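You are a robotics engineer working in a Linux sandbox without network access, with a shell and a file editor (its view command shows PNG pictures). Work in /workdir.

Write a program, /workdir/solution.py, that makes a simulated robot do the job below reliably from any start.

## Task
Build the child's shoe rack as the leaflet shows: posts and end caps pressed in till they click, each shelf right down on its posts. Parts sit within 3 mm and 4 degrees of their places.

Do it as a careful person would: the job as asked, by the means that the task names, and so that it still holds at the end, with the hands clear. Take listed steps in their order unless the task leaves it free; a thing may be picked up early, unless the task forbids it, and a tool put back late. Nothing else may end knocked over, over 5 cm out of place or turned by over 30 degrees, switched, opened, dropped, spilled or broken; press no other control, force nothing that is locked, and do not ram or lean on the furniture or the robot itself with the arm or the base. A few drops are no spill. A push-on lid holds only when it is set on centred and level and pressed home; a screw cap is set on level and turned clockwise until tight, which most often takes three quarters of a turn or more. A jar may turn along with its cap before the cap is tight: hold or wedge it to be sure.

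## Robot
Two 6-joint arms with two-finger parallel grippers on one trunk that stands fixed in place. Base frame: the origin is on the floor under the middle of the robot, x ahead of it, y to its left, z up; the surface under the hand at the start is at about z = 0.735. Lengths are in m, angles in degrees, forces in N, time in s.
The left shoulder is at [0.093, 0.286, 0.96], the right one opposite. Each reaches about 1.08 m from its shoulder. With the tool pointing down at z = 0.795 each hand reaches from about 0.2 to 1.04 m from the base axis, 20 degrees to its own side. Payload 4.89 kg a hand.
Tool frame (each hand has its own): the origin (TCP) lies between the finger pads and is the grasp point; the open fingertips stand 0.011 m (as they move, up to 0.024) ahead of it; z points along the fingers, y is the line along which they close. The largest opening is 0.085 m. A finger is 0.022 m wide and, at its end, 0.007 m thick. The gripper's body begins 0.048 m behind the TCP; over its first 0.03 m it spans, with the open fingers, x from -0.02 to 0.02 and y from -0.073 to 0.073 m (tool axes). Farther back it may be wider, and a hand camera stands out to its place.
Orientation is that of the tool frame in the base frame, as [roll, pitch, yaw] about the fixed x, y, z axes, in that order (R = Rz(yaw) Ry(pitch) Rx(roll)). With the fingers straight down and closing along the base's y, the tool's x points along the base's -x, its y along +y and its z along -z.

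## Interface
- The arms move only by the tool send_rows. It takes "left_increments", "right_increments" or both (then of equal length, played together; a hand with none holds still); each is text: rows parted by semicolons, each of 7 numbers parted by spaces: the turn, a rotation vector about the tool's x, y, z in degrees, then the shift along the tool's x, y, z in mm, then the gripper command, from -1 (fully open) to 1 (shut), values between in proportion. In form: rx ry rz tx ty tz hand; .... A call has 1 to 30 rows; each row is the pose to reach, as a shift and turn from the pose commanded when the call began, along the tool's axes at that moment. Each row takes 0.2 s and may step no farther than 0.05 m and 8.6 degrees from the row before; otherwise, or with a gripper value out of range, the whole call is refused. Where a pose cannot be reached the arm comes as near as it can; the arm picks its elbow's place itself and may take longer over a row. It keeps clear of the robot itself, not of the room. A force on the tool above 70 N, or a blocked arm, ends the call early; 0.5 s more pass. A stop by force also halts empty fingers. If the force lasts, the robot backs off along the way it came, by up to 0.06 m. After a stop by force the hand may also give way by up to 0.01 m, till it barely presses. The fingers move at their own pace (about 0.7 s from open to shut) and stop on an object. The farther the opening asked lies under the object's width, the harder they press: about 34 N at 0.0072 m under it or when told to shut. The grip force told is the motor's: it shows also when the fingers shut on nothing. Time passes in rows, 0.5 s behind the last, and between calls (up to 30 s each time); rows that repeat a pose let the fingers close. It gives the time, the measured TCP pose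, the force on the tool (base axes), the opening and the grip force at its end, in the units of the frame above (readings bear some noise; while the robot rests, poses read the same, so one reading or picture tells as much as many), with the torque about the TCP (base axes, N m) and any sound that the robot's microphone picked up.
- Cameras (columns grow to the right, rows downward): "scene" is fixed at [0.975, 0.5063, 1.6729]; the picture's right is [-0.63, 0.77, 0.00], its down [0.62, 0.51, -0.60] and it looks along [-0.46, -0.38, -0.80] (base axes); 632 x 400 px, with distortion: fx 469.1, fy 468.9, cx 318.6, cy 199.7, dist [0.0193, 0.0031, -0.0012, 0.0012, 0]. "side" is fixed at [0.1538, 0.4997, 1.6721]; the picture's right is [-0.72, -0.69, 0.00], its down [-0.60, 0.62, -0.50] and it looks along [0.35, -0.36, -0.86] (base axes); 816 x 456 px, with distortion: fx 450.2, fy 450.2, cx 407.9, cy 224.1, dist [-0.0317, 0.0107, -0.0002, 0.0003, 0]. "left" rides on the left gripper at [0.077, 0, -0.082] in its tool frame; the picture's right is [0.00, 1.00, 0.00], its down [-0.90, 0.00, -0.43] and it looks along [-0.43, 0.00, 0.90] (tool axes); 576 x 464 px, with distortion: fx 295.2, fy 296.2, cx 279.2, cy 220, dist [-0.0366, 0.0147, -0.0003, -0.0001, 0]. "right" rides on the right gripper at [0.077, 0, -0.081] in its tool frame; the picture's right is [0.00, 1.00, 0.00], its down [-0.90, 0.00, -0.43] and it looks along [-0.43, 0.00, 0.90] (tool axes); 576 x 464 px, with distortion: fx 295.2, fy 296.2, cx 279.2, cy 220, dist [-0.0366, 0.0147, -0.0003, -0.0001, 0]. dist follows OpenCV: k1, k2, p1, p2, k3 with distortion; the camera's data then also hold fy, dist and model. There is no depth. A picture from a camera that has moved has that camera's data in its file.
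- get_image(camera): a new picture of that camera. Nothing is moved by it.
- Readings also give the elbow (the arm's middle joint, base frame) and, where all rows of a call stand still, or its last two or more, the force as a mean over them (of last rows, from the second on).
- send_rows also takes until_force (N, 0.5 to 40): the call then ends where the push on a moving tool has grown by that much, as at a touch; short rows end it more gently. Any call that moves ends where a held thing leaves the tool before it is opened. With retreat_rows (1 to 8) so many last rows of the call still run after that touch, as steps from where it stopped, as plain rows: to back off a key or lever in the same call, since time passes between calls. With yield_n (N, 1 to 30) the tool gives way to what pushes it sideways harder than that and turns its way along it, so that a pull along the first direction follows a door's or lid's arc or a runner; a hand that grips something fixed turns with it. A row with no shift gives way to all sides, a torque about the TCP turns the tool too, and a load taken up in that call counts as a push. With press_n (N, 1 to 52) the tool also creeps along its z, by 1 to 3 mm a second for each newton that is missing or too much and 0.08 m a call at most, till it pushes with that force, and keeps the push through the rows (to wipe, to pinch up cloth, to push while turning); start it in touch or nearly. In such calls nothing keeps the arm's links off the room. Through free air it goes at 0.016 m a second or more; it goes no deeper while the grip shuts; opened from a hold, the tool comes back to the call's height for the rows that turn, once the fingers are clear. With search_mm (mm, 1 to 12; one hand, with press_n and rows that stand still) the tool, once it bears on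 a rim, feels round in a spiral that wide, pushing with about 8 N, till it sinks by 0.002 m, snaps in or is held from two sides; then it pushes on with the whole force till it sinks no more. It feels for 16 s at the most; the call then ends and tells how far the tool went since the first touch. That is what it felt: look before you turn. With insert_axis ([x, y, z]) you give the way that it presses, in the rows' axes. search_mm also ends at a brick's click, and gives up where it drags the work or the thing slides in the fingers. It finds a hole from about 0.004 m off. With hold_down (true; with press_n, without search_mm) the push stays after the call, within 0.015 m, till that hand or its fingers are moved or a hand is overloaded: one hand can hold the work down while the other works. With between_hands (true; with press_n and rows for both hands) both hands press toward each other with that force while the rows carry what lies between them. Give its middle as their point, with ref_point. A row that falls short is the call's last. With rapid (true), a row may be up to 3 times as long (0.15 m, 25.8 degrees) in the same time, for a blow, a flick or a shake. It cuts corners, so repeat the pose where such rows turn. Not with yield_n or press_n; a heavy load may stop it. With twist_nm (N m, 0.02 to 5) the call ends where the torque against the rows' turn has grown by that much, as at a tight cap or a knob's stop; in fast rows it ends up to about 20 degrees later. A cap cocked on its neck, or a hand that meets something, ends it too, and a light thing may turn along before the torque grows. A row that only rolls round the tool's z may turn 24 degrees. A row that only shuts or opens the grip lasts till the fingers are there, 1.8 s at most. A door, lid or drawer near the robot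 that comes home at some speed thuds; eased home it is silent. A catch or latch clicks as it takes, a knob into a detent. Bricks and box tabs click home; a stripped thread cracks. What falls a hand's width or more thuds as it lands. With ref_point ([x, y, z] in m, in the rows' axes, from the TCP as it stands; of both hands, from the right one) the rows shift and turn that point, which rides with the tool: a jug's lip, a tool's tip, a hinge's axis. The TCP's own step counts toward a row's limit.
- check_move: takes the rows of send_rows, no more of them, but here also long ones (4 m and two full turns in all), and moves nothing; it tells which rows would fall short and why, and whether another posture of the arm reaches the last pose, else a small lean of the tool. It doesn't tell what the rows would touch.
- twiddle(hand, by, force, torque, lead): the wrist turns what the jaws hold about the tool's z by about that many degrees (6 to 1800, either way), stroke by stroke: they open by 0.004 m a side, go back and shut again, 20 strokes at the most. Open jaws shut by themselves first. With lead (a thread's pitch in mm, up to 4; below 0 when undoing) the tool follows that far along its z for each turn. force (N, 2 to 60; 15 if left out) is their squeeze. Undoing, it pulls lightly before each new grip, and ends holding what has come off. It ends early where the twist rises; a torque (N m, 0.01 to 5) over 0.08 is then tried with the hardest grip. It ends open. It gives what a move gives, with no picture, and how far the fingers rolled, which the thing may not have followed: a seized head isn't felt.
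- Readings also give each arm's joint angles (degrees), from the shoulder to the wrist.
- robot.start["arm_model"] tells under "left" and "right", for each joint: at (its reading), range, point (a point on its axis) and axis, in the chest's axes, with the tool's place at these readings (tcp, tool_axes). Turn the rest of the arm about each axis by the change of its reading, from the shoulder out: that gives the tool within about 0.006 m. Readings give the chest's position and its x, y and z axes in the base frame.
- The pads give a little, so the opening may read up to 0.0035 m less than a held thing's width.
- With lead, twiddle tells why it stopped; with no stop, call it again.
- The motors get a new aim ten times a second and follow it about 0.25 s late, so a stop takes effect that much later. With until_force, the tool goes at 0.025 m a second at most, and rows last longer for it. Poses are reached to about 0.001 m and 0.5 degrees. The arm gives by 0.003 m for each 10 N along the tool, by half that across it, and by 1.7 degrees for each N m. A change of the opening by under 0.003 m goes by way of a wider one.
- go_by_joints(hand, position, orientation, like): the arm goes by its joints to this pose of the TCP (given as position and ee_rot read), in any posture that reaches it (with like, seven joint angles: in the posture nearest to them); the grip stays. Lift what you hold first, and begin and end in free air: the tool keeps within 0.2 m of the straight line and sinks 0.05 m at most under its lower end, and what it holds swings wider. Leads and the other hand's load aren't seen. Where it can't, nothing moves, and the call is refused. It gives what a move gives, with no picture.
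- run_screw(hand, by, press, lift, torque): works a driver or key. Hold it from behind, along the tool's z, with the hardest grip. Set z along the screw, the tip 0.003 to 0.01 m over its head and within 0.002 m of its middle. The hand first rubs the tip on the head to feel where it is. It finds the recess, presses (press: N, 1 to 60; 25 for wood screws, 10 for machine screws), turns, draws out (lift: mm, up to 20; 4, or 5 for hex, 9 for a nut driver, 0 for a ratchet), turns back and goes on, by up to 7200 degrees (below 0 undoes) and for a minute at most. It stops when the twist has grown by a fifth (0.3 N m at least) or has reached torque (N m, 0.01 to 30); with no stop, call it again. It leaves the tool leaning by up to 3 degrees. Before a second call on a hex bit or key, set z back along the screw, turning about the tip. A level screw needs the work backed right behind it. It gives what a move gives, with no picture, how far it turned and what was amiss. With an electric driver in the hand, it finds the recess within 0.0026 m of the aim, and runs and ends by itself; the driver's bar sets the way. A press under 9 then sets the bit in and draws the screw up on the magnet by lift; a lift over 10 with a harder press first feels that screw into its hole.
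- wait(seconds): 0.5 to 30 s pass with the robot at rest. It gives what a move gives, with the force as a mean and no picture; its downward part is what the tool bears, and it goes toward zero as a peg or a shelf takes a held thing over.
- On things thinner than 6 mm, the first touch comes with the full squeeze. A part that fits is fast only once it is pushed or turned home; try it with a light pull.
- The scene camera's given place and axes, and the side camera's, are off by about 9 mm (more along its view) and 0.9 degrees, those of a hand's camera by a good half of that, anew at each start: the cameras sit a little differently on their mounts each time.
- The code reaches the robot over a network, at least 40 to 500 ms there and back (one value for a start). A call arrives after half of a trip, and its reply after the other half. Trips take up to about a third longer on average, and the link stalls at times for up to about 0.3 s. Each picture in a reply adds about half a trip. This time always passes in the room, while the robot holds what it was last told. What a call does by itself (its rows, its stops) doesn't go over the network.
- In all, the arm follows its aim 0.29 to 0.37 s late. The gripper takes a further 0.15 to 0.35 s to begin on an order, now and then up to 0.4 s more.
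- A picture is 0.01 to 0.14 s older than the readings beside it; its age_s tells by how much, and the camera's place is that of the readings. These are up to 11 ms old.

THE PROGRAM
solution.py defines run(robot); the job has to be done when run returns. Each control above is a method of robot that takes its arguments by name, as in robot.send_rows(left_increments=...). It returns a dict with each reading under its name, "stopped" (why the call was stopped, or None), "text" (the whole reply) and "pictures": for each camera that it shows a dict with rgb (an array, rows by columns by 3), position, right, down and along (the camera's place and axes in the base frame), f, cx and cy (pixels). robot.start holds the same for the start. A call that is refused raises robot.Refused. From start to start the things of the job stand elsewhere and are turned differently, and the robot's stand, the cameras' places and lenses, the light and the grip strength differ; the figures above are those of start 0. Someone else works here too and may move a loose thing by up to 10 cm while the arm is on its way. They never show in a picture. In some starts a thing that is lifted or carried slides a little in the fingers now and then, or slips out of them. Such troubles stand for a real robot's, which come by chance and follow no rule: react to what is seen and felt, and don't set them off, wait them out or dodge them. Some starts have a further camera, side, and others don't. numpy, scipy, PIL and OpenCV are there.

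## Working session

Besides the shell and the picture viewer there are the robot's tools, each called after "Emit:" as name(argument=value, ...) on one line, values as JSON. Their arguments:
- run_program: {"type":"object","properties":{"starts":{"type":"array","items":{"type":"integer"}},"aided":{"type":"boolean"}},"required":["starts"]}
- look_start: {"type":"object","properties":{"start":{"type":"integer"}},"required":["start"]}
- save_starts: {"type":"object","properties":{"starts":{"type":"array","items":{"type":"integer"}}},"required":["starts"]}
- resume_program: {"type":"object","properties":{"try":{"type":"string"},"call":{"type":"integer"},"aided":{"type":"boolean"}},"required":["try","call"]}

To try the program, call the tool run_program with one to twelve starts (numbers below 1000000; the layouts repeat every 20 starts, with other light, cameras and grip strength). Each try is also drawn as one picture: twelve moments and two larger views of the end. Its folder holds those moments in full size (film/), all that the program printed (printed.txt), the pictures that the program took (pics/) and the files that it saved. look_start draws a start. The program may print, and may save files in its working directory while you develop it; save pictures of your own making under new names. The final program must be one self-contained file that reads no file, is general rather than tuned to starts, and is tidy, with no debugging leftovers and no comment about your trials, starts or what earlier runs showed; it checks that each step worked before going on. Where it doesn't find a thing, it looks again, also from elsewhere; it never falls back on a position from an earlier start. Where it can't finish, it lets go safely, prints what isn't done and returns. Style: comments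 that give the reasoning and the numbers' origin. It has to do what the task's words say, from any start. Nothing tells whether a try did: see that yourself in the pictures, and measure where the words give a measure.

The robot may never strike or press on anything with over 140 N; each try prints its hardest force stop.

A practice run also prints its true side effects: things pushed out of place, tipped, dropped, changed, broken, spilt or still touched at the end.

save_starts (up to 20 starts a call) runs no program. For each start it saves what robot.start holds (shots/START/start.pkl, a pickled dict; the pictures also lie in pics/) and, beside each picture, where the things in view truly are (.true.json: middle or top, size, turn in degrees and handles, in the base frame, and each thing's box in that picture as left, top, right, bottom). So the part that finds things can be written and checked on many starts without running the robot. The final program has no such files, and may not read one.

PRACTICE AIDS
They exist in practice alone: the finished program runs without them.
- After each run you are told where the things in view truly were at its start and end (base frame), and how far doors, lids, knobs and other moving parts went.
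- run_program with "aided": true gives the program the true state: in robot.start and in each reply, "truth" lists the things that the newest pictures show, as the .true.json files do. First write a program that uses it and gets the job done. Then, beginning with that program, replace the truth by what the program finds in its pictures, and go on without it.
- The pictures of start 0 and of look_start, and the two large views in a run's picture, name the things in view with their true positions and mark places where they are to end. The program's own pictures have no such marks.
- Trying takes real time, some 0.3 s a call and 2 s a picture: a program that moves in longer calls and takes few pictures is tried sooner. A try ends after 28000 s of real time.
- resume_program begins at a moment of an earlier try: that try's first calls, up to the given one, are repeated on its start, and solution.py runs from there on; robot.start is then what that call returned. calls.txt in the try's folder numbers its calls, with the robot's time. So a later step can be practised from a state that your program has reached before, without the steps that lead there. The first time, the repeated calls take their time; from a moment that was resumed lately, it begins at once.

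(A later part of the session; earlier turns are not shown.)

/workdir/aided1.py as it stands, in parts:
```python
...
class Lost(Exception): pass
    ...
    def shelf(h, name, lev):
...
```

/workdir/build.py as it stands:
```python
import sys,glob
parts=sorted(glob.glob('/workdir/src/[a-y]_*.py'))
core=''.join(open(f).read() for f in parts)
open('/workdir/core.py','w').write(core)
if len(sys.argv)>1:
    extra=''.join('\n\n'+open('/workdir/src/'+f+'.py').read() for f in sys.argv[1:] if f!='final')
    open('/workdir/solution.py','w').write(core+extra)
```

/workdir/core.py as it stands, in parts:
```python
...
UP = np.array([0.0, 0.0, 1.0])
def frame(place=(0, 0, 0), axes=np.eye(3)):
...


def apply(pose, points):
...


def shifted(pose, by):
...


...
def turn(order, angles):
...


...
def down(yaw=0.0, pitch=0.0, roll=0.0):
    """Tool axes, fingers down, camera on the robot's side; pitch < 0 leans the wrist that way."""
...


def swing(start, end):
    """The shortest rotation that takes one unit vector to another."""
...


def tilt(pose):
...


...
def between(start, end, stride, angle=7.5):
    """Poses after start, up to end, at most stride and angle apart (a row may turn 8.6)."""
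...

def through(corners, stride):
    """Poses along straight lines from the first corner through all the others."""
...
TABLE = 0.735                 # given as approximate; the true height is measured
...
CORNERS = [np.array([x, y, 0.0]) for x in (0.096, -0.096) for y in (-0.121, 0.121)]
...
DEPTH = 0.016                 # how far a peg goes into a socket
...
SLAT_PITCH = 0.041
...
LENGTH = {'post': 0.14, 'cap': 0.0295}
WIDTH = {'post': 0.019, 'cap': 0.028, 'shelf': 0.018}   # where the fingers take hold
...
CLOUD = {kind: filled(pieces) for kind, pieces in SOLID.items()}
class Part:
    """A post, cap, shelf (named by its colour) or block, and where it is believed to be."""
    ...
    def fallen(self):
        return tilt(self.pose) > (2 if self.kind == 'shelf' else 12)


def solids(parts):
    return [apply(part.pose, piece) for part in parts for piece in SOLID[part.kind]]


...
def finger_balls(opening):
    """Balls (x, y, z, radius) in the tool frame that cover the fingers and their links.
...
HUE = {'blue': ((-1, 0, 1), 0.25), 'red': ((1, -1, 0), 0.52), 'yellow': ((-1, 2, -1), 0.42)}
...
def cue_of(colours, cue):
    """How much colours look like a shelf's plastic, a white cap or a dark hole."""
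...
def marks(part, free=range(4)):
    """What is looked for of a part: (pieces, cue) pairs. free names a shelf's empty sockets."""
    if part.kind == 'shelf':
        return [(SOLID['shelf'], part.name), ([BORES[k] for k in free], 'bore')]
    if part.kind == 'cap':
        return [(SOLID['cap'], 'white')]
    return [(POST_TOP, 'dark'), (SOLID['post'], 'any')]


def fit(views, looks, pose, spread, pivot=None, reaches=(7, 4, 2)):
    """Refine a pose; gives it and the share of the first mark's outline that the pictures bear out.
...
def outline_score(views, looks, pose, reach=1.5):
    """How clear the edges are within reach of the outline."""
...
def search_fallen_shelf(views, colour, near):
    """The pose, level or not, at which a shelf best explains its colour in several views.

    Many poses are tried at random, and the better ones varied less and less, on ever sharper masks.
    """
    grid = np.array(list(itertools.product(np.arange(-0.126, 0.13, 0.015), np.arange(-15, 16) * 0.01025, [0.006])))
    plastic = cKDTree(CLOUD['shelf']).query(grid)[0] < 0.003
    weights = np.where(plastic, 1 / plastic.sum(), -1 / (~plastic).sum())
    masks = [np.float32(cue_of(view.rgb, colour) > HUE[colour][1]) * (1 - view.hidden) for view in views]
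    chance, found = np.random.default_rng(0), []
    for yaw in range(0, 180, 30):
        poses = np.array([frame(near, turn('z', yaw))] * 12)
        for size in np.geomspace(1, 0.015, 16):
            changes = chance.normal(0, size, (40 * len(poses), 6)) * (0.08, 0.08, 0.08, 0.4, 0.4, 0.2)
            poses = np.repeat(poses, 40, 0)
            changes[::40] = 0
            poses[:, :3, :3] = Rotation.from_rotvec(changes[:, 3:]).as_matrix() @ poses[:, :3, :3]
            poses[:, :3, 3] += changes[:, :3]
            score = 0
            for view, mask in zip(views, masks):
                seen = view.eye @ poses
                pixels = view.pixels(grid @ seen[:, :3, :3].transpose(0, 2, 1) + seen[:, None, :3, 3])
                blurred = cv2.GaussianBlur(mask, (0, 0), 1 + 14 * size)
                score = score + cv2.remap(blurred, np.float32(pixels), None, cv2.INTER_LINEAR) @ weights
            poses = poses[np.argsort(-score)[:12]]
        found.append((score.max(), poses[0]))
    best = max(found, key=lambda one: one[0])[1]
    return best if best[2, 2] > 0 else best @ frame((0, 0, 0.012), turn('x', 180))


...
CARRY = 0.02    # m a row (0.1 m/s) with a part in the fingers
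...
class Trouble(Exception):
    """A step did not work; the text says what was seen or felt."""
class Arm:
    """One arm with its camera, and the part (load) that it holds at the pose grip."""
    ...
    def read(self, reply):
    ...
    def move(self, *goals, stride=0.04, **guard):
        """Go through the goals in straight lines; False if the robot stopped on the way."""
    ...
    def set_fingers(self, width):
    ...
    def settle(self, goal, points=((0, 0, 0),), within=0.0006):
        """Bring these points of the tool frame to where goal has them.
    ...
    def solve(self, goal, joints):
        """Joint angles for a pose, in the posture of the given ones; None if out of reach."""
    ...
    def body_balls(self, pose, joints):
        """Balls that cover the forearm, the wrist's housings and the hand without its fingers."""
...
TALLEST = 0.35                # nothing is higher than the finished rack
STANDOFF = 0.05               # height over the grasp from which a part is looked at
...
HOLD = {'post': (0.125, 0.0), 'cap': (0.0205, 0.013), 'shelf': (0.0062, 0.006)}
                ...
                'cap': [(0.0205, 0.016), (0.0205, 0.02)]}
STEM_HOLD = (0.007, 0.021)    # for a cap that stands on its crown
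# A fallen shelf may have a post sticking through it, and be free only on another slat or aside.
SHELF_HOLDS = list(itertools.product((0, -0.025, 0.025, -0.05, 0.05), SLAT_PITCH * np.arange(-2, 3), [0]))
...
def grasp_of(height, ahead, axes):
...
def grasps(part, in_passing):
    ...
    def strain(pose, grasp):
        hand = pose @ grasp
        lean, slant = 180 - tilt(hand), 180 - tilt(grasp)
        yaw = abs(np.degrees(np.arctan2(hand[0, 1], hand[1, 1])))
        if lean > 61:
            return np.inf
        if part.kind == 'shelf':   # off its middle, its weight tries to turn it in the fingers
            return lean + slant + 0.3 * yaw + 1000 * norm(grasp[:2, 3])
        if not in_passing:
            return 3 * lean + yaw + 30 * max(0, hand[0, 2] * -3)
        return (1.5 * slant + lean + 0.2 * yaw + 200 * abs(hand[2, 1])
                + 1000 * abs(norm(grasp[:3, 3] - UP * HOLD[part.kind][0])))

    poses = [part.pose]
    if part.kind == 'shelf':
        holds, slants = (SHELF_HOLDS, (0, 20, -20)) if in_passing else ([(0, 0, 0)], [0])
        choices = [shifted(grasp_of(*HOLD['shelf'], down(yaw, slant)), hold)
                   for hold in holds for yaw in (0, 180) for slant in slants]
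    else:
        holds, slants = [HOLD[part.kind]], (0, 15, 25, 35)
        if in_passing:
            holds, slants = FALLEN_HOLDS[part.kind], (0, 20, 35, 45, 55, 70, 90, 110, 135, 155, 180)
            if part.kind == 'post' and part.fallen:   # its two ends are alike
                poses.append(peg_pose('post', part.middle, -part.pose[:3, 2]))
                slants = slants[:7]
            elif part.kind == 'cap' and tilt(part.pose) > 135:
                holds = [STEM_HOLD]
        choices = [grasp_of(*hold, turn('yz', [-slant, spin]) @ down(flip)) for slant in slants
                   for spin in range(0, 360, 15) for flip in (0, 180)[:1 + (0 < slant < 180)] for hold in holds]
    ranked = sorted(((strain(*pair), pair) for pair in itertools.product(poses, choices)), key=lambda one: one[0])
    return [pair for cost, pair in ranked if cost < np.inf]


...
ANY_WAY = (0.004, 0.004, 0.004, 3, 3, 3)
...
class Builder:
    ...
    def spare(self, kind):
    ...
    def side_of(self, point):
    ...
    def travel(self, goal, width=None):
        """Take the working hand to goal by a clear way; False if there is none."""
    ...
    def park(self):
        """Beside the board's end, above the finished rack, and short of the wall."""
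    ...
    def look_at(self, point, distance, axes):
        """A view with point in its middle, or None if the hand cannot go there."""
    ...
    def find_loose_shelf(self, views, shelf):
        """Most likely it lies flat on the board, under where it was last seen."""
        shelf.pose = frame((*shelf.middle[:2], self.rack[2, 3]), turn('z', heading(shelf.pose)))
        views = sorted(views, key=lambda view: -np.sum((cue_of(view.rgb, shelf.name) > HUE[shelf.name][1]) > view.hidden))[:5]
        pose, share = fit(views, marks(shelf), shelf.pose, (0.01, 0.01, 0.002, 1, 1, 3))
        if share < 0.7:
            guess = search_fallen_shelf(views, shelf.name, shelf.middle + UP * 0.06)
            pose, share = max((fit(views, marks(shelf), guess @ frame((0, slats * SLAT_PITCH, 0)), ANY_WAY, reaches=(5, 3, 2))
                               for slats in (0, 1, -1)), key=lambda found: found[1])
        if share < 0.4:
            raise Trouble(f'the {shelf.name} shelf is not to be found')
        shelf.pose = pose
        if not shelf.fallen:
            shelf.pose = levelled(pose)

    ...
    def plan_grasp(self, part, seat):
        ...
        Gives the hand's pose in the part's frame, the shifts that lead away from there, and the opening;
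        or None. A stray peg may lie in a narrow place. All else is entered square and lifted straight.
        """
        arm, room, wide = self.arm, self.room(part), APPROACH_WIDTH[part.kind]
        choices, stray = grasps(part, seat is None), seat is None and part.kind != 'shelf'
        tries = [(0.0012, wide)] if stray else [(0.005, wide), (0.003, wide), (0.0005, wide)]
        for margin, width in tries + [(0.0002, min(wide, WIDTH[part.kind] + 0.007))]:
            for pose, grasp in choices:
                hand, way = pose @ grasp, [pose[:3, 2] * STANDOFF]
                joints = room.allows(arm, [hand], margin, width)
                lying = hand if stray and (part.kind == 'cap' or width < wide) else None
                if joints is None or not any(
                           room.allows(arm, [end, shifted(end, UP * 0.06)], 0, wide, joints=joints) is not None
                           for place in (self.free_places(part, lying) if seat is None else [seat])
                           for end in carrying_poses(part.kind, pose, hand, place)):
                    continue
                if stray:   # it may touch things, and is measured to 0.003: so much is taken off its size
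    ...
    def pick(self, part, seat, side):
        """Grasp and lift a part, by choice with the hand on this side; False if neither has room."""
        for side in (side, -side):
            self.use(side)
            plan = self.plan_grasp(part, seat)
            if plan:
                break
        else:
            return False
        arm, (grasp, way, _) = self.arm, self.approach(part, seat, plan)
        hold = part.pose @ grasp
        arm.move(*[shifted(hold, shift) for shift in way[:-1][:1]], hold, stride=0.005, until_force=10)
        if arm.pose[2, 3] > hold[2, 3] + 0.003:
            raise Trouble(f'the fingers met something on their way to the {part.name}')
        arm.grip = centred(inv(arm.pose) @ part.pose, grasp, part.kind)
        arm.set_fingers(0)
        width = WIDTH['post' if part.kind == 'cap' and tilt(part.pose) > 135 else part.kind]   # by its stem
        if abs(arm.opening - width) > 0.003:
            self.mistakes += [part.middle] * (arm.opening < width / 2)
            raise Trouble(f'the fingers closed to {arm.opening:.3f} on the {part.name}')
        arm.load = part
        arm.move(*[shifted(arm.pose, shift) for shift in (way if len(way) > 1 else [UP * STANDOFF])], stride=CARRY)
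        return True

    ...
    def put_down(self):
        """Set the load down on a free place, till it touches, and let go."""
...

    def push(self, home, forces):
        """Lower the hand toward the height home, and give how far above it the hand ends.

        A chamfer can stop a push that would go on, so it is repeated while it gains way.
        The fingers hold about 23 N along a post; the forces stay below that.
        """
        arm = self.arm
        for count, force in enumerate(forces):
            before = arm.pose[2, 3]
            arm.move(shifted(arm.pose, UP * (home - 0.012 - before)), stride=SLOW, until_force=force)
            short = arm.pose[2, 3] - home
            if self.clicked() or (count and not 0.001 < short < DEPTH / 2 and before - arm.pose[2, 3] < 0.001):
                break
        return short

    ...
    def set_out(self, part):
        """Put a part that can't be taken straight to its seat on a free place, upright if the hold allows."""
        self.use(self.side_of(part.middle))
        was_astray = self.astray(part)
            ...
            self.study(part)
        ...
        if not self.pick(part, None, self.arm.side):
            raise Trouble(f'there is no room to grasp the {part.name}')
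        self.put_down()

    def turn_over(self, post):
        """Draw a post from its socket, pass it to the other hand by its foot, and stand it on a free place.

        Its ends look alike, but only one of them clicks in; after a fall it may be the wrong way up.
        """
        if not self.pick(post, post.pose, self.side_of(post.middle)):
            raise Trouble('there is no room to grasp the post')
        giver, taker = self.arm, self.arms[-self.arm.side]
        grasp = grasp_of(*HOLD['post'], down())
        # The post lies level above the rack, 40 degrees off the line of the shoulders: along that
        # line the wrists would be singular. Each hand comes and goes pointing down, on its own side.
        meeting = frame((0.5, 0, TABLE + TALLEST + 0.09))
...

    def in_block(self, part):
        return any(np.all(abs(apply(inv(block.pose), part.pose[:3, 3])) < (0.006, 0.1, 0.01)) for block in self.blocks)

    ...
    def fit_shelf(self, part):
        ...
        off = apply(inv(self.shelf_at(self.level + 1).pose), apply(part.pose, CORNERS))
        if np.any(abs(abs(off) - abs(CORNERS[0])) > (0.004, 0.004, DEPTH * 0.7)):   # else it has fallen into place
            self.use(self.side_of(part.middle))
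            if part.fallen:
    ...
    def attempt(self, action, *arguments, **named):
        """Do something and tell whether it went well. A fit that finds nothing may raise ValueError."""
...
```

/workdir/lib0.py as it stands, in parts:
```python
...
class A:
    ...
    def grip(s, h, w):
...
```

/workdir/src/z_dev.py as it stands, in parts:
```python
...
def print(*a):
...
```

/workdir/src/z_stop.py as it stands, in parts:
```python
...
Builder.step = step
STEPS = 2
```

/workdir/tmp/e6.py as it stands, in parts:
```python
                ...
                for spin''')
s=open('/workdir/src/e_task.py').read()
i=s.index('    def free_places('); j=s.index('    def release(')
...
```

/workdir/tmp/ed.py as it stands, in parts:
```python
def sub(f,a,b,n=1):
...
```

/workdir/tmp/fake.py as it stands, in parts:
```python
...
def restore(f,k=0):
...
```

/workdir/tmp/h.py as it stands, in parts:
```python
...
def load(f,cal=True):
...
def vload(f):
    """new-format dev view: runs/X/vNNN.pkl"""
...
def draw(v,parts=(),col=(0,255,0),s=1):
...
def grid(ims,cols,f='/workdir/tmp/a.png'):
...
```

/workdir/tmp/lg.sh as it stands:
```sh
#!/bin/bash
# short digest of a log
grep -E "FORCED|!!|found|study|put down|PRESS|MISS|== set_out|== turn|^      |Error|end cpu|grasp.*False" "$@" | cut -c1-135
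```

```bash
cd /workdir && cat > tmp/t50.py <<'EOF'
from fake import *
b=restore('/workdir/runs/033_start35/s005.pkl',15)
print(b.layout[:3,3]); print(b.arms[-1].model['range'])
def goal(arm,point,distance,axes):
    camera = axes @ arm.mount[:3]
    return frame(point - camera[:, 2] * distance - camera[:, 3], axes)
for side in (1,-1):
  arm=b.arms[side]; b.arm=arm
  for x, y, yaw, pitch in ((-0.03, 0.2, 0, 35), (0, 0.1, 60 * arm.side, 5), (0, 0, 0, -8),(0, 0, -60 * arm.side, 5), (0, 0, 0, 25)):
    g=goal(arm,apply(b.layout, (x, y * arm.side, 0.03)), 0.37, down(yaw, pitch))
    q=arm.joints
    for p in between(arm.pose,g,.03):
        q2=arm.solve(p,q)
        if q2 is None: print('fail at',p[:3,3],q); break
        q=q2
    print(side,x,y,yaw,pitch,g[:3,3],q)
EOF
tmp/r tmp/t50.py
```

```text
[0.65 0.09 0.73]
[[-170.  170.]
 [ -95.  112.]
 [   0.    0.]
 [   2.  164.]
 [ -66.  273.]
 [-170.  170.]
 [-175.  175.]]
1 -0.03 0.2 0 35 [0.7  0.29 1.02] [-0.21 45.71  0.   41.82 52.58 90.18 -0.2 ]
1 0 0.1 60 5 [0.62 0.14 1.02] [ 12.48  18.9    0.    85.05 102.37  85.24  72.42]
1 0 0 0 -8 [0.54 0.09 1.  ] [ 22.72  10.05   0.   102.06 119.52  93.15  22.55]
1 0 0 -60 5 [0.62 0.14 1.02] [ 15.45  20.76   0.    82.    99.27  93.6  -44.44]
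1 0 0 0 25 [0.69 0.09 1.03] [14.82 46.14  0.   38.98 60.88 83.91 13.5 ]
fail at [ 0.7  -0.11  1.02] [12.15 49.57  0.   31.6  50.63 83.76 10.34]
-1 -0.03 0.2 0 35 [ 0.7  -0.11  1.02] [12.15 49.57  0.   31.6  50.63 83.76 10.34]
-1 0 0.1 -60 5 [0.62 0.04 1.02] [26.96 32.    0.   66.06 97.76 84.99 86.84]
-1 0 0 0 -8 [0.54 0.09 1.  ] [ 37.49  25.92   0.    80.36 112.66  94.84  37.12]
-1 0 0 60 5 [0.63 0.04 1.02] [ 29.26  34.95   0.    60.35  90.99  92.55 -30.74]
fail at [0.66 0.04 1.06] [23.45 46.26  0.   33.01 61.98 82.65 22.23]
-1 0 0 0 25 [0.69 0.09 1.03] [23.45 46.26  0.   33.01 61.98 82.65 22.23]
```

```bash
cd /workdir && cat tmp/ed.py && cat > tmp/e1.py <<'EOF'
from ed import sub
sub('e','''            views = [self.look_at(apply(self.layout, (x, y * arm.side, 0.03)), 0.37, down(yaw, pitch))
                     for x, y, yaw, pitch in ((-0.03, 0.2, 0, 35), (0, 0.1, 60 * arm.side, 5), (0, 0, 0, -8),
                                              (0, 0, -60 * arm.side, 5), (0, 0, 0, 25))]
            views = [view for view in views if view]
''','''            views = []
            for x, y, yaw, pitch in CALIBRATION:
                for short in (0, 0.04, 0.08, 0.12):   # where the kit lies far off, the arm has to aim short
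                    point = apply(self.layout, (x - short, y * arm.side, 0.03))
                    view = self.look_at(point, 0.37, down(yaw * arm.side, pitch))
                    if view:
                        views.append(view)
                        break
''')
sub('e','''# Turns of the hand for close looks;''','''# Places (x, y) to look at, and the left hand's yaw and pitch, for measuring how its camera sits.
CALIBRATION = [(-0.03, 0.2, 0, 35), (0, 0.1, 60, 5), (0, 0, 0, -8), (0, 0, -60, 5), (0, 0, 0, 25)]
# Turns of the hand for close looks;''')
EOF
tmp/r tmp/e1.py; python3 build.py z_dev; cat > tmp/t50.py <<'EOF'
from fake import *
b=restore('/workdir/runs/033_start35/s005.pkl',15)
def goal(arm,point,distance,axes):
    camera = axes @ arm.mount[:3]
    return frame(point - camera[:, 2] * distance - camera[:, 3], axes)
def ok(arm,g):
    q=arm.joints
    for p in between(arm.pose,g,.06):
        q=arm.solve(p,q)
        if q is None: return False
    return True
for X in (.47,.55,.65,.69):
 for Y in (-.12,-.06,0,.09,.13):
  L=frame((X,Y,.735)); out=[]
  for side in (1,-1):
    arm=b.arms[side]
    out.append([next((k for k in range(4) if ok(arm,goal(arm,apply(L,(x-.04*k,y*side,.03)),.37,down(yaw*side,pitch)))),9) for x,y,yaw,pitch in CALIBRATION])
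  print(X,Y,out)
EOF
tmp/r tmp/t50.py; python3 - <<'EOF'
import json,glob
for k in range(20):
    T=json.load(open(glob.glob(f'/workdir/shots/{k}/pics/*scene.true.json')[0]))
    T=T if isinstance(T,list) else T.get('things',T)
    print(k,[ (t['centre'],t['yaw']) for t in T if 'blue' in t['name']],end='; ')
EOF
```

```text
def sub(f,a,b,n=1):
    f='/workdir/src/'+{'a':'a_parts','b':'b_vision','c':'c_motion','d':'d_grasps','e':'e_task','z':'z_dev','s':'z_slip'}[f]+'.py'
    s=open(f).read(); assert s.count(a)>=1,(f,a); assert n==0 or s.count(a)==n,(f,a,s.count(a)); open(f,'w').write(s.replace(a,b))
0.47 -0.12 [[0, 0, 0, 0, 0], [0, 0, 0, 0, 0]]
0.47 -0.06 [[0, 0, 0, 0, 0], [0, 0, 0, 0, 0]]
0.47 0 [[0, 0, 0, 0, 0], [0, 0, 0, 0, 0]]
0.47 0.09 [[0, 0, 0, 0, 0], [0, 0, 0, 0, 0]]
0.47 0.13 [[0, 0, 0, 0, 0], [0, 0, 0, 0, 0]]
0.55 -0.12 [[0, 0, 0, 0, 0], [0, 0, 0, 0, 0]]
0.55 -0.06 [[0, 0, 0, 0, 0], [0, 0, 0, 0, 0]]
0.55 0 [[0, 0, 0, 0, 0], [0, 0, 0, 0, 0]]
0.55 0.09 [[0, 0, 0, 0, 0], [0, 0, 0, 0, 0]]
0.55 0.13 [[0, 0, 0, 0, 0], [0, 0, 0, 0, 0]]
0.65 -0.12 [[1, 0, 0, 0, 3], [0, 0, 0, 0, 0]]
0.65 -0.06 [[0, 0, 0, 0, 2], [0, 0, 0, 0, 0]]
0.65 0 [[0, 0, 0, 0, 1], [0, 0, 0, 0, 1]]
0.65 0.09 [[0, 0, 0, 0, 0], [1, 0, 0, 0, 2]]
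0.65 0.13 [[0, 0, 0, 0, 0], [1, 0, 0, 0, 3]]
0.69 -0.12 [[2, 0, 0, 0, 9], [0, 0, 0, 0, 0]]
0.69 -0.06 [[1, 0, 0, 0, 3], [1, 0, 0, 0, 1]]
0.69 0 [[1, 0, 0, 0, 2], [1, 0, 0, 0, 2]]
0.69 0.09 [[0, 0, 0, 0, 1], [2, 0, 0, 0, 3]]
0.69 0.13 [[0, 0, 0, 0, 0], [2, 0, 0, 0, 9]]
0 [([0.602, 0.092, 0.761], -90.0)]; 1 [([0.502, 0.042, 0.761], -90.0)]; 2 [([0.602, -0.008, 0.761], -90.0)]; 3 [([0.603, 0.048, 0.761], -89.0)]; 4 [([0.594, 0.053, 0.761], 87.0)]; 5 [([0.652, -0.008, 0.761], -90.0)]; 6 [([0.552, 0.087, 0.761], -91.0)]; 7 [([0.602, 0.042, 0.761], -90.0)]; 8 [([0.501, 0.036, 0.761], -90.0)]; 9 [([0.502, -0.008, 0.761], -90.0)]; 10 [([0.452, -0.004, 0.761], -90.0)]; 11 [([0.452, 0.042, 0.761], -90.0)]; 12 [([0.552, -0.008, 0.761], -90.0)]; 13 [([0.552, -0.008, 0.761], -90.0)]; 14 [([0.607, 0.047, 0.761], -89.0)]; 15 [([0.652, 0.092, 0.761], -90.0)]; 16 [([0.502, -0.008, 0.761], -90.0)]; 17 [([0.652, -0.008, 0.761], -90.0)]; 18 [([0.602, -0.008, 0.761], -90.0)]; 19 [([0.502, -0.014, 0.761], -90.0)]; 
```

```bash
cd /workdir && tmp/lg.sh runs/026_start12/log.txt | tail -32; ls runs/026_start12/s*.pkl | tr '\n' ' '; cat tmp/t27.py
```

```text
 722.7 #384 !! set_out: there is no room to grasp the red (pic 116, share 0.26)
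 754.0 #401   found p124 cpu 12 missing 0 0 
      red [ 379.7 -422.9  744.4] yaw -16.7 tilt 2.9 vs truth [ -0.3  -0.9 -12.6] tilt 178
 754.0 #401 == set_out level 1 8
 754.0 #401   grasp right False cpu 0.9
 768.9 #402   grasp left False cpu 0.9
 768.9 #402 !! set_out: there is no room to grasp the red (pic 124, share 0.26)
 799.9 #419   found p132 cpu 11 missing 0 0 
      red [ 379.9 -421.9  746.5] yaw 163.4 tilt 3.3 vs truth [ -0.1   0.1 -10.5] tilt 178
 799.9 #419 == set_out level 1 8
 799.9 #419   grasp right False cpu 1.0
 814.2 #420   grasp left False cpu 0.9
 814.2 #420 !! set_out: there is no room to grasp the red (pic 132, share 0.20)
 844.0 #437   found p140 cpu 12 missing 0 0 
      red [ 379.8 -422.2  745.7] yaw -16.7 tilt 3.4 vs truth [ -0.2  -0.2 -11.3] tilt 178
 844.0 #437 == set_out level 1 8
 844.0 #437   grasp right False cpu 0.9
 859.4 #438   grasp left False cpu 1.0
 859.4 #438 !! set_out: there is no room to grasp the red (pic 140, share 0.21)
 888.6 #455   found p148 cpu 10 missing 0 0 
      red [ 379.8 -422.6  744.8] yaw -16.8 tilt 3.2 vs truth [ -0.2  -0.6 -12.2] tilt 178
 888.6 #455 == set_out level 1 8
 888.6 #455   grasp right False cpu 1.0
 902.7 #456   grasp left False cpu 1.0
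 902.7 #456 !! set_out: there is no room to grasp the red (pic 148, share 0.27)
 931.2 #473   found p156 cpu 11 missing 0 0 
      red [ 379.7 -421.8  747. ] yaw -16.8 tilt 3.1 vs truth [ -0.3   0.2 -10. ] tilt 178
 931.2 #473 == set_out level 1 8
 931.2 #473   grasp right False cpu 1.0
 945.0 #474   grasp left False cpu 1.0
 945.0 #474 !! set_out: there is no room to grasp the red (pic 156, share 0.18)
 947.2 #475 end cpu 154
runs/026_start12/s005.pkl runs/026_start12/s042.pkl runs/026_start12/s058.pkl runs/026_start12/s076.pkl runs/026_start12/s091.pkl runs/026_start12/s108.pkl runs/026_start12/s127.pkl runs/026_start12/s142.pkl runs/026_start12/s159.pkl runs/026_start12/s175.pkl runs/026_start12/s192.pkl runs/026_start12/s193.pkl runs/026_start12/s205.pkl runs/026_start12/s227.pkl runs/026_start12/s244.pkl runs/026_start12/s256.pkl runs/026_start12/s273.pkl runs/026_start12/s292.pkl runs/026_start12/s309.pkl runs/026_start12/s329.pkl runs/026_start12/s347.pkl runs/026_start12/s364.pkl runs/026_start12/s365.pkl runs/026_start12/s366.pkl runs/026_start12/s383.pkl runs/026_start12/s384.pkl runs/026_start12/s401.pkl runs/026_start12/s402.pkl runs/026_start12/s419.pkl runs/026_start12/s420.pkl runs/026_start12/s437.pkl runs/026_start12/s438.pkl runs/026_start12/s455.pkl runs/026_start12/s456.pkl runs/026_start12/s473.pkl # crops round a point: RUN k0 k1 x y z [half]
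from h import *
run='runs/'+sys.argv[1]; P=np.array(sys.argv[4:7],float); ims=[]; H=int(sys.argv[7]) if len(sys.argv)>7 else 30
for k in range(int(sys.argv[2]),int(sys.argv[3])):
    v=vload(f'{run}/v{k:03d}.pkl'); u,w=v.pixels(apply(v.eye,P)).astype(int)
    if not(0<u<576 and 0<w<464): continue
    im=cv2.copyMakeBorder(np.clip(v.rgb,0,255).astype(np.uint8),400,400,400,400,0)
    c=cv2.resize(im[w+400-H:w+400+H,u+400-H:u+400+H],(180,180),interpolation=cv2.INTER_CUBIC); cv2.putText(c,str(k),(2,12),0,.4,(0,255,0)); ims.append(c)
grid(ims,7)
```

```bash
cd /workdir && cat > tmp/t51.py <<'EOF'
from fake import *
run='runs/026_start12'
FLIP=frame((0,0,0.012),turn('x',180))
for k1 in (124,140):
    views=[vload(f'{run}/v{k:03d}.pkl') for k in range(k1-7,k1+1)]
    T=[t for v in views for t in v.truth if 'red' in t['name']][0]; print(T)
    views = sorted(views, key=lambda view: -np.sum((cue_of(view.rgb, 'red') > HUE['red'][1]) > view.hidden))[:5]
    g=search_fallen_shelf(views,'red',np.array([.4,-.3,.82]))
    sh=Part('red',g); ims=[]
    for name,p in (('up',g),('down',g@FLIP)):
        pose,share=fit(views,marks(sh),p,ANY_WAY,reaches=(5,3,2))
        print(name,pose[:3,3],tilt(pose),share,outline_score(views,marks(sh)[:1],pose,1), [round(fit([v],marks(sh),pose,(1e-5,)*6,reaches=(2,))[1],2) for v in views])
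        ims+=[draw(v,[Part('red',pose)]) for v in views[:2]]
grid(ims,2)
EOF
tmp/r tmp/t51.py
```

```text
{'name': 'red rack shelf', 'centre': [0.38, -0.422, 0.757], 'size': [0.27, 0.22, 0.036], 'yaw': 73.0, 'tilt': 178, 'foot_top_z': [0.735, 0.78]}
up [ 0.38 -0.42  0.74] 2.944138783928764 0.6435156730178242 0.19560269 [np.float64(0.63), np.float64(0.69), np.float64(0.69), np.float64(0.54), np.float64(0.46)]
down [ 0.38 -0.42  0.76] 178.01495478739767 0.7961704756022236 0.22372508 [np.float64(0.85), np.float64(0.76), np.float64(0.84), np.float64(0.7), np.float64(0.75)]
{'name': 'red rack shelf', 'centre': [0.38, -0.422, 0.757], 'size': [0.27, 0.22, 0.036], 'yaw': 73.0, 'tilt': 178, 'foot_top_z': [0.735, 0.78]}
up [ 0.38 -0.42  0.75] 3.4425954347705896 0.6677506775067751 0.20824322 [np.float64(0.68), np.float64(0.69), np.float64(0.7), np.float64(0.58), np.float64(0.65)]
down [ 0.38 -0.42  0.76] 177.8937618627906 0.7980187121629059 0.23910609 [np.float64(0.8), np.float64(0.79), np.float64(0.86), np.float64(0.75), np.float64(0.69)]
```

View /workdir/tmp/a.png

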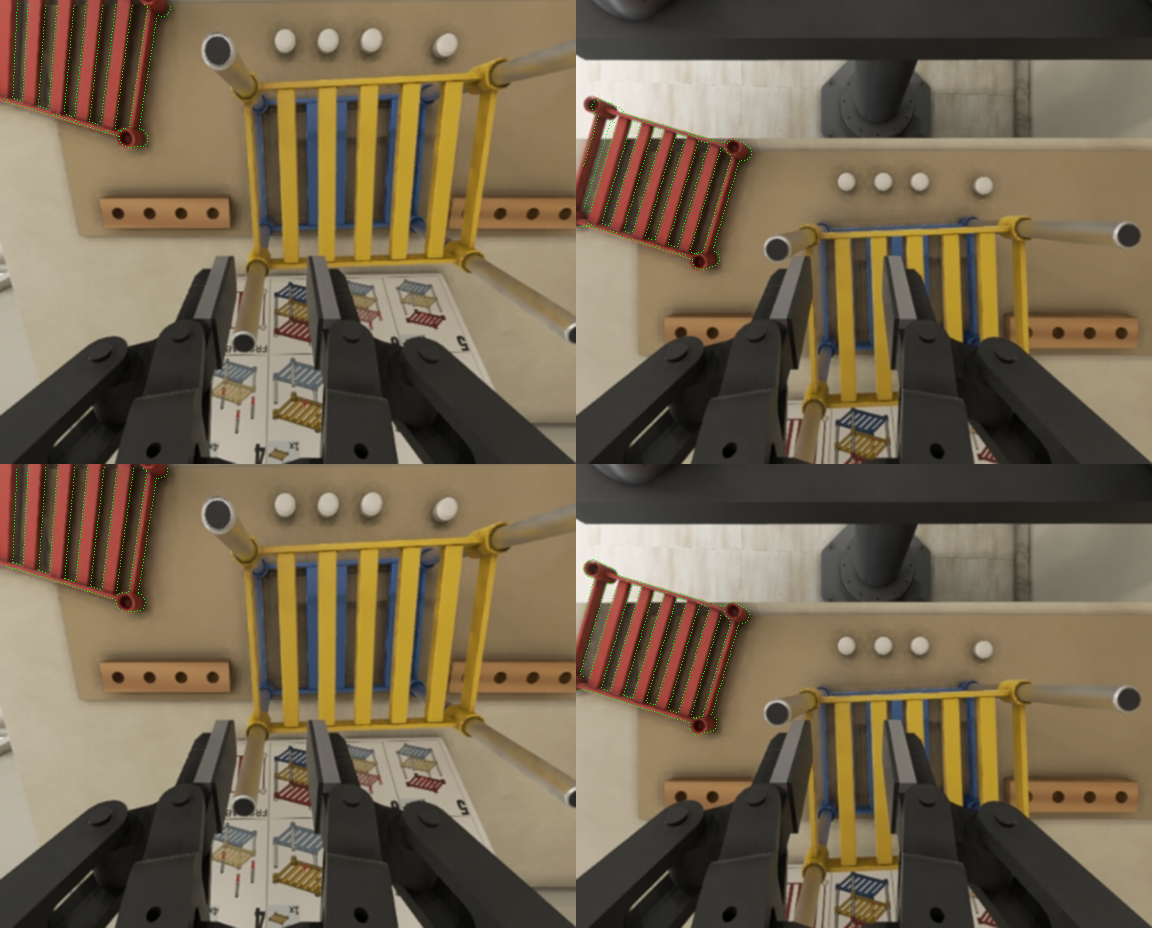

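```bash
cd /workdir && cat > tmp/e2.py <<'EOF'
from ed import sub
sub('b','''    best = max(found, key=lambda one: one[0])[1]
    return best if best[2, 2] > 0 else best @ frame((0, 0, 0.012), turn('x', 180))
''','''    return max(found, key=lambda one: one[0])[1]
''')
sub('b','''    Many poses are tried at random, and the better ones varied less and less, on ever sharper masks.
''','''    Many poses are tried at random, and the better ones varied less and less, on ever sharper masks.
    These don't tell which way up it is.
''')
sub('a','''        return tilt(self.pose) > (2 if self.kind == 'shelf' else 12)
''','''        return tilt(self.pose) > (2 if self.kind == 'shelf' else 12)

    @property
    def overturned(self):
        return tilt(self.pose) > {'shelf': 90, 'cap': 135}.get(self.kind, 180)
''')
sub('d','''STEM_HOLD = (0.007, 0.021)    # for a cap that stands on its crown
''','''# A cap on its crown is taken by its stem; an overturned shelf has its slats close to the board.
OVERTURNED_HOLD = {'cap': (0.007, 0.021), 'shelf': (0.0062, 0.0155)}
''')
sub('d','''            return lean + slant + 0.3 * yaw''','''            return lean + min(slant, 180 - slant) + 0.3 * yaw''')
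sub('d','''        choices = [shifted(grasp_of(*HOLD['shelf'], down(yaw, slant)), hold)
''','''        depth = (OVERTURNED_HOLD if part.overturned else HOLD)['shelf']
        choices = [shifted(grasp_of(*depth, down(yaw, slant, 180 * part.overturned)), hold)
''')
sub('d','''            elif part.kind == 'cap' and tilt(part.pose) > 135:
                holds = [STEM_HOLD]
''','''            elif part.overturned:
                holds = [OVERTURNED_HOLD['cap']]
''')
sub('e','''        width = WIDTH['post' if part.kind == 'cap' and tilt(part.pose) > 135 else part.kind]   # by its stem
''','''        width = WIDTH['post' if part.kind == 'cap' and part.overturned else part.kind]   # by its stem
''')
sub('e','''hand, way = pose @ grasp, [pose[:3, 2] * STANDOFF]''','''hand, way = pose @ grasp, [pose[:3, 2] * np.copysign(STANDOFF, pose[2, 2])]''')
sub('e','''        if part.kind == 'shelf':
            return [pose for pose in poses if''','''        if part.kind == 'shelf':
            poses = [pose @ frame(axes=turn('x', 180 * part.overturned)) for pose in poses]
            return [pose for pose in poses if''')
sub('e','''        if share < 0.7:
            guess = search_fallen_shelf(views, shelf.name, shelf.middle + UP * 0.06)
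            pose, share = max((fit(views, marks(shelf), guess @ frame((0, slats * SLAT_PITCH, 0)), ANY_WAY, reaches=(5, 3, 2))
                               for slats in (0, 1, -1)), key=lambda found: found[1])
''','''        if share < 0.75:
            guess = search_fallen_shelf(views, shelf.name, shelf.middle + UP * 0.06)
            guesses = [guess @ frame((0, slats * SLAT_PITCH, 0)) @ way_up for slats in (0, 1, -1)
                       for way_up in (frame(), frame(UP * 2 * HOLD['shelf'][0], turn('x', 180)))]
            pose, share = max([(pose, share + 0.02)] + [fit(views, marks(shelf), guess, ANY_WAY, reaches=(5, 3, 2))
                                                        for guess in guesses], key=lambda found: found[1])
''')
sub('e','''        if np.any(abs(abs(off) - abs(CORNERS[0])) > (0.004, 0.004, DEPTH * 0.7)):   # else it has fallen into place
''','''        fallen_into_place = np.all(abs(abs(off) - abs(CORNERS[0])) < (0.004, 0.004, DEPTH * 0.7))
        if part.overturned or not fallen_into_place:
''')
sub('e','''            raise Trouble(f'there is no room to grasp the {part.name}')
        self.put_down()
''','''            raise Trouble(f'there is no room to grasp the {part.name}')
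        if part.kind == 'shelf' and part.overturned:
            self.hand_over()
        self.put_down()
''')
s=open('/workdir/src/e_task.py').read()
a=s.index("    def turn_over(self, post):"); b=s.index("    def in_block(self, part):")
s=s[:a]+'''    def turn_over(self, post):
        """Draw a post from its socket and stand it on a free place, the other way up.

        Its ends look alike, but only one of them clicks in; after a fall it may be the wrong one.
        """
        if not self.pick(post, post.pose, self.side_of(post.middle)):
            raise Trouble('there is no room to grasp the post')
        self.hand_over()
        self.put_down()

'''+s[b:]
a=s.index("    def push(self, home, forces):")
s=s[:a]+'''    def hand_over(self):
        """Pass a post or shelf to the other hand, which takes it from the far side and so has it the other way up."""
        giver, taker, part = self.arm, self.arms[-self.arm.side], self.arm.load
        middle, grasp = UP * LENGTH.get(part.kind, 0) / 2, grasp_of(*HOLD[part.kind], down())
        # Each hand's pose relative to one that would be in line with the part, at its middle.
        axis = giver.grip[:3, 2] * np.sign(giver.grip[2, 2])
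        offset = {giver: inv(frame(apply(giver.grip, middle), swing(UP, axis)))}
        wide = 0.05
        if part.kind == 'shelf':   # all four fingers pass between the slats, so the pairs keep 0.04 apart
            wide, grasp = 0.034, shifted(grasp, (np.copysign(0.04, offset[giver][0, 3]) - offset[giver][0, 3], 0, 0))
        offset[taker] = frame(axes=down()) @ shifted(grasp, -middle)
        # The hands meet high enough for a shelf on edge to clear the rack, and 40 degrees off the line of
        # the shoulders, along which the wrists would be singular. Each comes and goes pointing down.
        facing = {arm: frame((0.5, 0, TABLE + TALLEST + 0.13), down(40, 0, -90 * arm.side)) for arm in offset}
        hold, before = [{arm: facing[arm] @ frame(-UP * back) @ offset[arm] for arm in offset} for back in (0, 0.06)]
        above = {arm: frame(pose[:3, 3] + (0, 0.1 * arm.side, 0.08), down(40) @ offset[arm][:3, :3])
                 for arm, pose in before.items()}
        if not self.travel(above[giver]):
            raise Trouble(f'there is no clear way for the {part.name}')
        giver.move(hold[giver], stride=CARRY)
        giver.settle(hold[giver], within=0.001)
        taker.width = wide
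        taker.move(above[taker], before[taker])
        taker.settle(before[taker], within=0.001)
        if taker.move(hold[taker], stride=0.005, until_force=10):
            taker.set_fingers(0)
        taken = abs(taker.opening - WIDTH[part.kind]) < 0.003
        leaver = giver if taken else taker
        leaver.load = None
        leaver.set_fingers(wide)
        leaver.move(before[leaver], above[leaver])
        self.arm = leaver
        self.attempt(self.park)
        if taken:
            taker.load, taker.grip = part, inv(grasp)
        self.arm = self.arms[-leaver.side]
        self.arm.move(above[self.arm], stride=CARRY)
        part.pose = self.arm.pose @ self.arm.grip
        if not taken:
            raise Trouble(f'the other hand did not get hold of the {part.name}')

'''+s[a:]
open('/workdir/src/e_task.py','w').write(s)
EOF
tmp/r tmp/e2.py; python3 build.py z_dev; cat > tmp/t52.py <<'EOF'
# kinematic dry run of hand_over
from fake import *
import core
b=restore('/workdir/runs/026_start12/s401.pkl',12)
red=b.spare('shelf')[0]
J0={s:(a.pose.copy(),a.joints.copy()) for s,a in b.arms.items()}
def send(self,*goals,stride=.04,**g):
    for p in through((self.pose,*goals),.04):
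        q=self.solve(p,self.joints)
        if q is None: print('   UNREACH',self.name,p[:3,3]); break
        self.pose,self.joints=p,q
        rec.append(np.r_[self.side,q])
        o=b.arms[-self.side]
        A=np.vstack([self.body_balls(p,q),np.c_[apply(p,finger_balls(.034)[:,:3]),finger_balls(.034)[:,3]]])
        B=np.vstack([o.body_balls(o.pose,o.joints),np.c_[apply(o.pose,finger_balls(.034)[:,:3]),finger_balls(.034)[:,3]]])
        G[0]=min(G[0],(cdist(A[:,:3],B[:,:3])-A[:,3:]-B[:,3]).min())
        if self.load:
            c=apply(p@self.grip,CLOUD[self.load.kind][::5]); G[1]=min(G[1],c[:,2].min()); G[2]=min(G[2],(cdist(c,B[:,:3])-B[:,3]).min())
        elif o.load:
            c=apply(o.pose@o.grip,CLOUD[o.load.kind][::5]); G[3]=min(G[3],(cdist(c,self.body_balls(p,q)[:,:3])-self.body_balls(p,q)[:,3]).min())
    self.opening=.0185 if self.width==0 else self.width
    return True
Arm.move=send
for side in (1,-1):
  for kind,hold,slant in [('shelf',(0,0,0),0),('shelf',(.05,.082,0),20),('shelf',(-.05,-.082,0),-20),('shelf',(.05,-.082,0),-20),('shelf',(-.05,.082,0),20),('post',(0,0,0),0),('post',(0,0,0),25)]:
    rec=[]; G=[9,9,9,9]
    for s,a in b.arms.items(): a.pose,a.joints=J0[s]; a.load=None
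    b.arm=b.arms[-side]; b.park(); b.arm=b.arms[side]; b.park(); rec=[]
    if kind=='shelf': part=red; g=shifted(grasp_of(*OVERTURNED_HOLD['shelf'],down(0,slant,180)),hold)
    else: part=Part('post',frame()); g=grasp_of(*HOLD['post'],turn('y',-slant)@down())
    b.arm.load,b.arm.grip=part,inv(g); b.arm.width=0; b.arm.opening=.018
    try: b.hand_over()
    except Trouble as e: print(e)
    rec=np.array(rec); print(side,kind,hold,slant,np.array(G),'tilt %.0f'%tilt(part.pose),'q4',rec[:,4].min().round(),'q5',rec[:,5].min().round(),rec[:,5].max().round(),'q6',rec[:,6].min().round(),rec[:,6].max().round(),'q7',rec[:,7].min().round(),rec[:,7].max().round())
EOF
tmp/r tmp/t52.py
```

```text
1 shelf (0, 0, 0) 0 [0.02 1.08 0.22 0.05] tilt 0 q4 36.0 q5 -8.0 224.0 q6 30.0 90.0 q7 -90.0 90.0
1 shelf (0.05, 0.082, 0) 20 [ 0.01  1.08 -0.03 -0.03] tilt 0 q4 48.0 q5 -4.0 209.0 q6 31.0 108.0 q7 -90.0 90.0
there is no clear way for the redTraceback (most recent call last):
  File "<string>", line 2, in <module>
    import sys; sys.path.insert(0,'/workdir/tmp'); sys.argv=sys.argv[1:]; exec(open(sys.argv[0]).read())
                                                                          ~~~~^^^^^^^^^^^^^^^^^^^^^^^^^^
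  File "<string>", line 34, in <module>
IndexError: too many indices for array: array is 1-dimensional, but 2 were indexed
```

```bash
cd /workdir && cat > tmp/e3.py <<'EOF'
from ed import sub
sub('e','''shifted(grasp, (np.copysign(0.04, offset[giver][0, 3]) - offset[giver][0, 3], 0, 0))''','''shifted(grasp, (0.036, 0, 0))''')
sub('e','so the pairs keep 0.04 apart','so the two pairs keep apart')
sub('e','''        if part.kind == 'shelf' and part.overturned:
            self.hand_over()
''','''        grip = self.arm.grip
        if part.kind == 'shelf' and tilt(grip) < 5 and norm(grip[:2, 3]) < 0.008:
            self.hand_over()   # it is overturned; held askew or off its middle, it is first laid flat as it is
''')
EOF
tmp/r tmp/e3.py; python3 build.py z_dev; sed -i "s/\[('shelf',(0,0,0),0),.*('post',(0,0,0),0)/[('shelf',(0,0,0),0),('post',(0,0,0),0)/" tmp/t52.py; tmp/r tmp/t52.py; cat tmp/mkres.py; grep -n "== search\|FORCED" runs/026_start12/log.txt | sed -n 1,14p
```

```text
1 shelf (0, 0, 0) 0 [0.01 1.08 0.22 0.06] tilt 0 q4 38.0 q5 -8.0 224.0 q6 30.0 90.0 q7 -90.0 90.0
1 post (0, 0, 0) 0 [ 0.    1.08 -0.03 -0.01] tilt 0 q4 43.0 q5 -5.0 224.0 q6 35.0 90.0 q7 -90.0 90.0
1 post (0, 0, 0) 25 [ 0.    1.08 -0.03 -0.01] tilt 0 q4 43.0 q5 -5.0 224.0 q6 35.0 113.0 q7 -90.0 90.0
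-1 shelf (0, 0, 0) 0 [0.01 1.08 0.05 0.06] tilt 0 q4 50.0 q5 -3.0 224.0 q6 31.0 90.0 q7 -90.0 90.0
there is no clear way for the post
# tmp/r tmp/mkres.py RUN N [sure] -> src/z_resume.py ; then build z_dev z_resume and resume at call N
from h import *
import re,base64,zlib
run,n=sys.argv[1],int(sys.argv[2]); sure=len(sys.argv)>3
state=pickle.load(open('runs/%s/s%03d.pkl'%(run,n),'rb'))
src=run
k1=int(re.search(r'found p(\d+)',open('runs/%s/log.txt'%run).read())[1]); F=[]
L=sorted([g for g in glob.glob('runs/%s/pics/*.png'%run) if not os.path.basename(g).startswith('000')],key=lambda g:int(os.path.basename(g).split('_')[0]))
for k in range(1,k1+1):
    d=pickle.load(open('runs/%s/v%03d.pkl'%(run,k),'rb'))
    if d['error'].any():
        d['truth']=None; d['pic']['rgb']=cv2.imencode('.jpg',np.array(Image.open(L[k]).convert('RGB')),[1,92])[1].tobytes(); F.append(d)
blob=base64.b64encode(zlib.compress(pickle.dumps((state,F))))
open('src/z_resume.py','w').write('''import base64, zlib
_init2 = Builder.__init__
def init2(self, robot):
    (d, side, A), F = pickle.loads(zlib.decompress(base64.b64decode(BLOB)))
    now = dict(robot.start); robot.start = dict(pickle.loads(zlib.decompress(base64.b64decode(START))))
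    _init2(self, robot); self.__dict__.update({k: unplain(v) for k, v in d.items()}); self.arm = self.arms[side]; DEV['n'] = %d
    for s, a in A.items():
        self.arms[s].__dict__.update({k: unplain(v) for k, v in a.items() if k != 'sounds'})
        self.arms[s].tool_in_model = inv(self.arms[s].links(self.arms[s].joints)[-1]) @ self.arms[s].pose
    for f in F: f['pic']['rgb'] = cv2.imdecode(np.frombuffer(f['pic']['rgb'], np.uint8), 1)
    self.first_views = [View(f['pic'], f['mount'], f['error'], f['opening']) for f in F]; self.setbacks = 0
    if %r:
        _search, _clear = self.search, self.stand_clear
        def once(): self.search, self.stand_clear = _search, _clear
        self.search, self.stand_clear = once, lambda: None
Builder.__init__ = init2
BLOB = %r
START = %r
'''%(n,sure,blob,base64.b64encode(zlib.compress(pickle.dumps({k:({h:{a:b for a,b in v[h].items() if a!='rgb'} for h in ('left','right')} if k=='pictures' else v) for k,v in pickle.load(open('shots/0/start.pkl','rb')).items()})))))
1:   8.0 #5 == search level 0 0
36: 153.8 #89 FORCED post [111.3 120.   68.5]
37: 157.6 #91 == search level 0 2
76: 309.9 #173 FORCED yellow [-87.5 252.4 196. ]
77: 313.5 #175 == search level 0 4
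120: 470.6 #254 FORCED post [ 13.6 266.3 119.2]
121: 474.1 #256 == search level 1 5
166: 632.6 #345 FORCED red [ -60.1 -180.1  346.7]
167: 635.6 #347 == search level 1 8
176: 678.0 #366 == search level 1 8
185: 722.7 #384 == search level 1 8
194: 768.9 #402 == search level 1 8
203: 814.2 #420 == search level 1 8
212: 859.4 #438 == search level 1 8Traceback (most recent call last):
  File "<string>", line 2, in <module>
    import sys; sys.path.insert(0,'/workdir/tmp'); sys.argv=sys.argv[1:]; exec(open(sys.argv[0]).read())
                                                                          ~~~~^^^^^^^^^^^^^^^^^^^^^^^^^^
  File "<string>", line 34, in <module>
IndexError: too many indices for array: array is 1-dimensional, but 2 were indexed
```

```bash
cd /workdir && sed -i 's/^    self.opening=.0185/    print("  ",self.name,[g[:3,3] for g in goals],np.array(G))\n    self.opening=.0185/; s/for side in (1,-1):/for side in (-1,):/' tmp/t52.py && tmp/r tmp/t52.py 2>&1 | head -40
```

```text
Traceback (most recent call last):
  File "<string>", line 2, in <module>
    import sys; sys.path.insert(0,'/workdir/tmp'); sys.argv=sys.argv[1:]; exec(open(sys.argv[0]).read())
                                                                          ~~~~^^^^^^^^^^^^^^^^^^^^^^^^^^
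  File "<string>", line 35, in <module>
IndexError: too many indices for array: array is 1-dimensional, but 2 were indexed
   left [array([0.45, 0.35, 1.19])] [0.26 9.   9.   9.  ]
   right [array([ 0.45, -0.37,  1.19])] [0.26 9.   9.   9.  ]
   right [array([ 0.54, -0.15,  1.29])] [0.26 1.17 0.28 9.  ]
   right [array([ 0.51, -0.01,  1.21])] [0.26 1.08 0.23 9.  ]
   left [array([0.48, 0.18, 1.29]), array([0.48, 0.08, 1.21])] [0.04 1.08 0.23 0.09]
   left [array([0.52, 0.03, 1.21])] [0.01 1.08 0.23 0.06]
   left [array([0.52, 0.03, 1.21])] [0.01 1.08 0.23 0.06]
   right [array([ 0.51, -0.01,  1.21])] [0.01 1.08 0.23 0.06]
   right [array([ 0.54, -0.05,  1.21]), array([ 0.54, -0.15,  1.29])] [0.01 1.08 0.23 0.06]
   right [array([ 0.45, -0.37,  1.19])] [0.01 1.08 0.23 0.06]
   left [array([0.48, 0.18, 1.29])] [0.01 1.08 0.22 0.06]
-1 shelf (0, 0, 0) 0 [0.01 1.08 0.22 0.06] tilt 0 q4 50.0 q5 -3.0 224.0 q6 31.0 90.0 q7 -90.0 90.0
there is no clear way for the post
```

```bash
cd /workdir && sed -i '/print("  ",self.name/d; s/for side in (-1,):/P0=red.pose\nfor side in (1,-1):/; s/rec=\[\]; G=/red.pose=P0; rec=[]; G=/' tmp/t52.py && tmp/r tmp/t52.py 2>&1 | head -40; tmp/r tmp/mkres.py 026_start12 347; python3 build.py z_dev z_resume z_stop; sed -i 's/STEPS = 2/STEPS = 3/' solution.py
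```

```text
1 shelf (0, 0, 0) 0 [0.01 1.08 0.22 0.06] tilt 0 q4 38.0 q5 -8.0 224.0 q6 30.0 90.0 q7 -90.0 90.0
1 post (0, 0, 0) 0 [0.06 1.08 0.24 0.04] tilt 0 q4 43.0 q5 -5.0 224.0 q6 35.0 90.0 q7 -90.0 90.0
1 post (0, 0, 0) 25 [0.06 1.08 0.24 0.04] tilt 0 q4 43.0 q5 -5.0 224.0 q6 35.0 113.0 q7 -90.0 90.0
-1 shelf (0, 0, 0) 0 [0.01 1.08 0.22 0.06] tilt 0 q4 50.0 q5 -3.0 224.0 q6 31.0 90.0 q7 -90.0 90.0
-1 post (0, 0, 0) 0 [0.06 1.08 0.23 0.04] tilt 0 q4 43.0 q5 -5.0 224.0 q6 35.0 90.0 q7 -90.0 90.0
-1 post (0, 0, 0) 25 [0.06 1.08 0.23 0.04] tilt 0 q4 70.0 q5 4.0 224.0 q6 14.0 90.0 q7 -90.0 90.0
```

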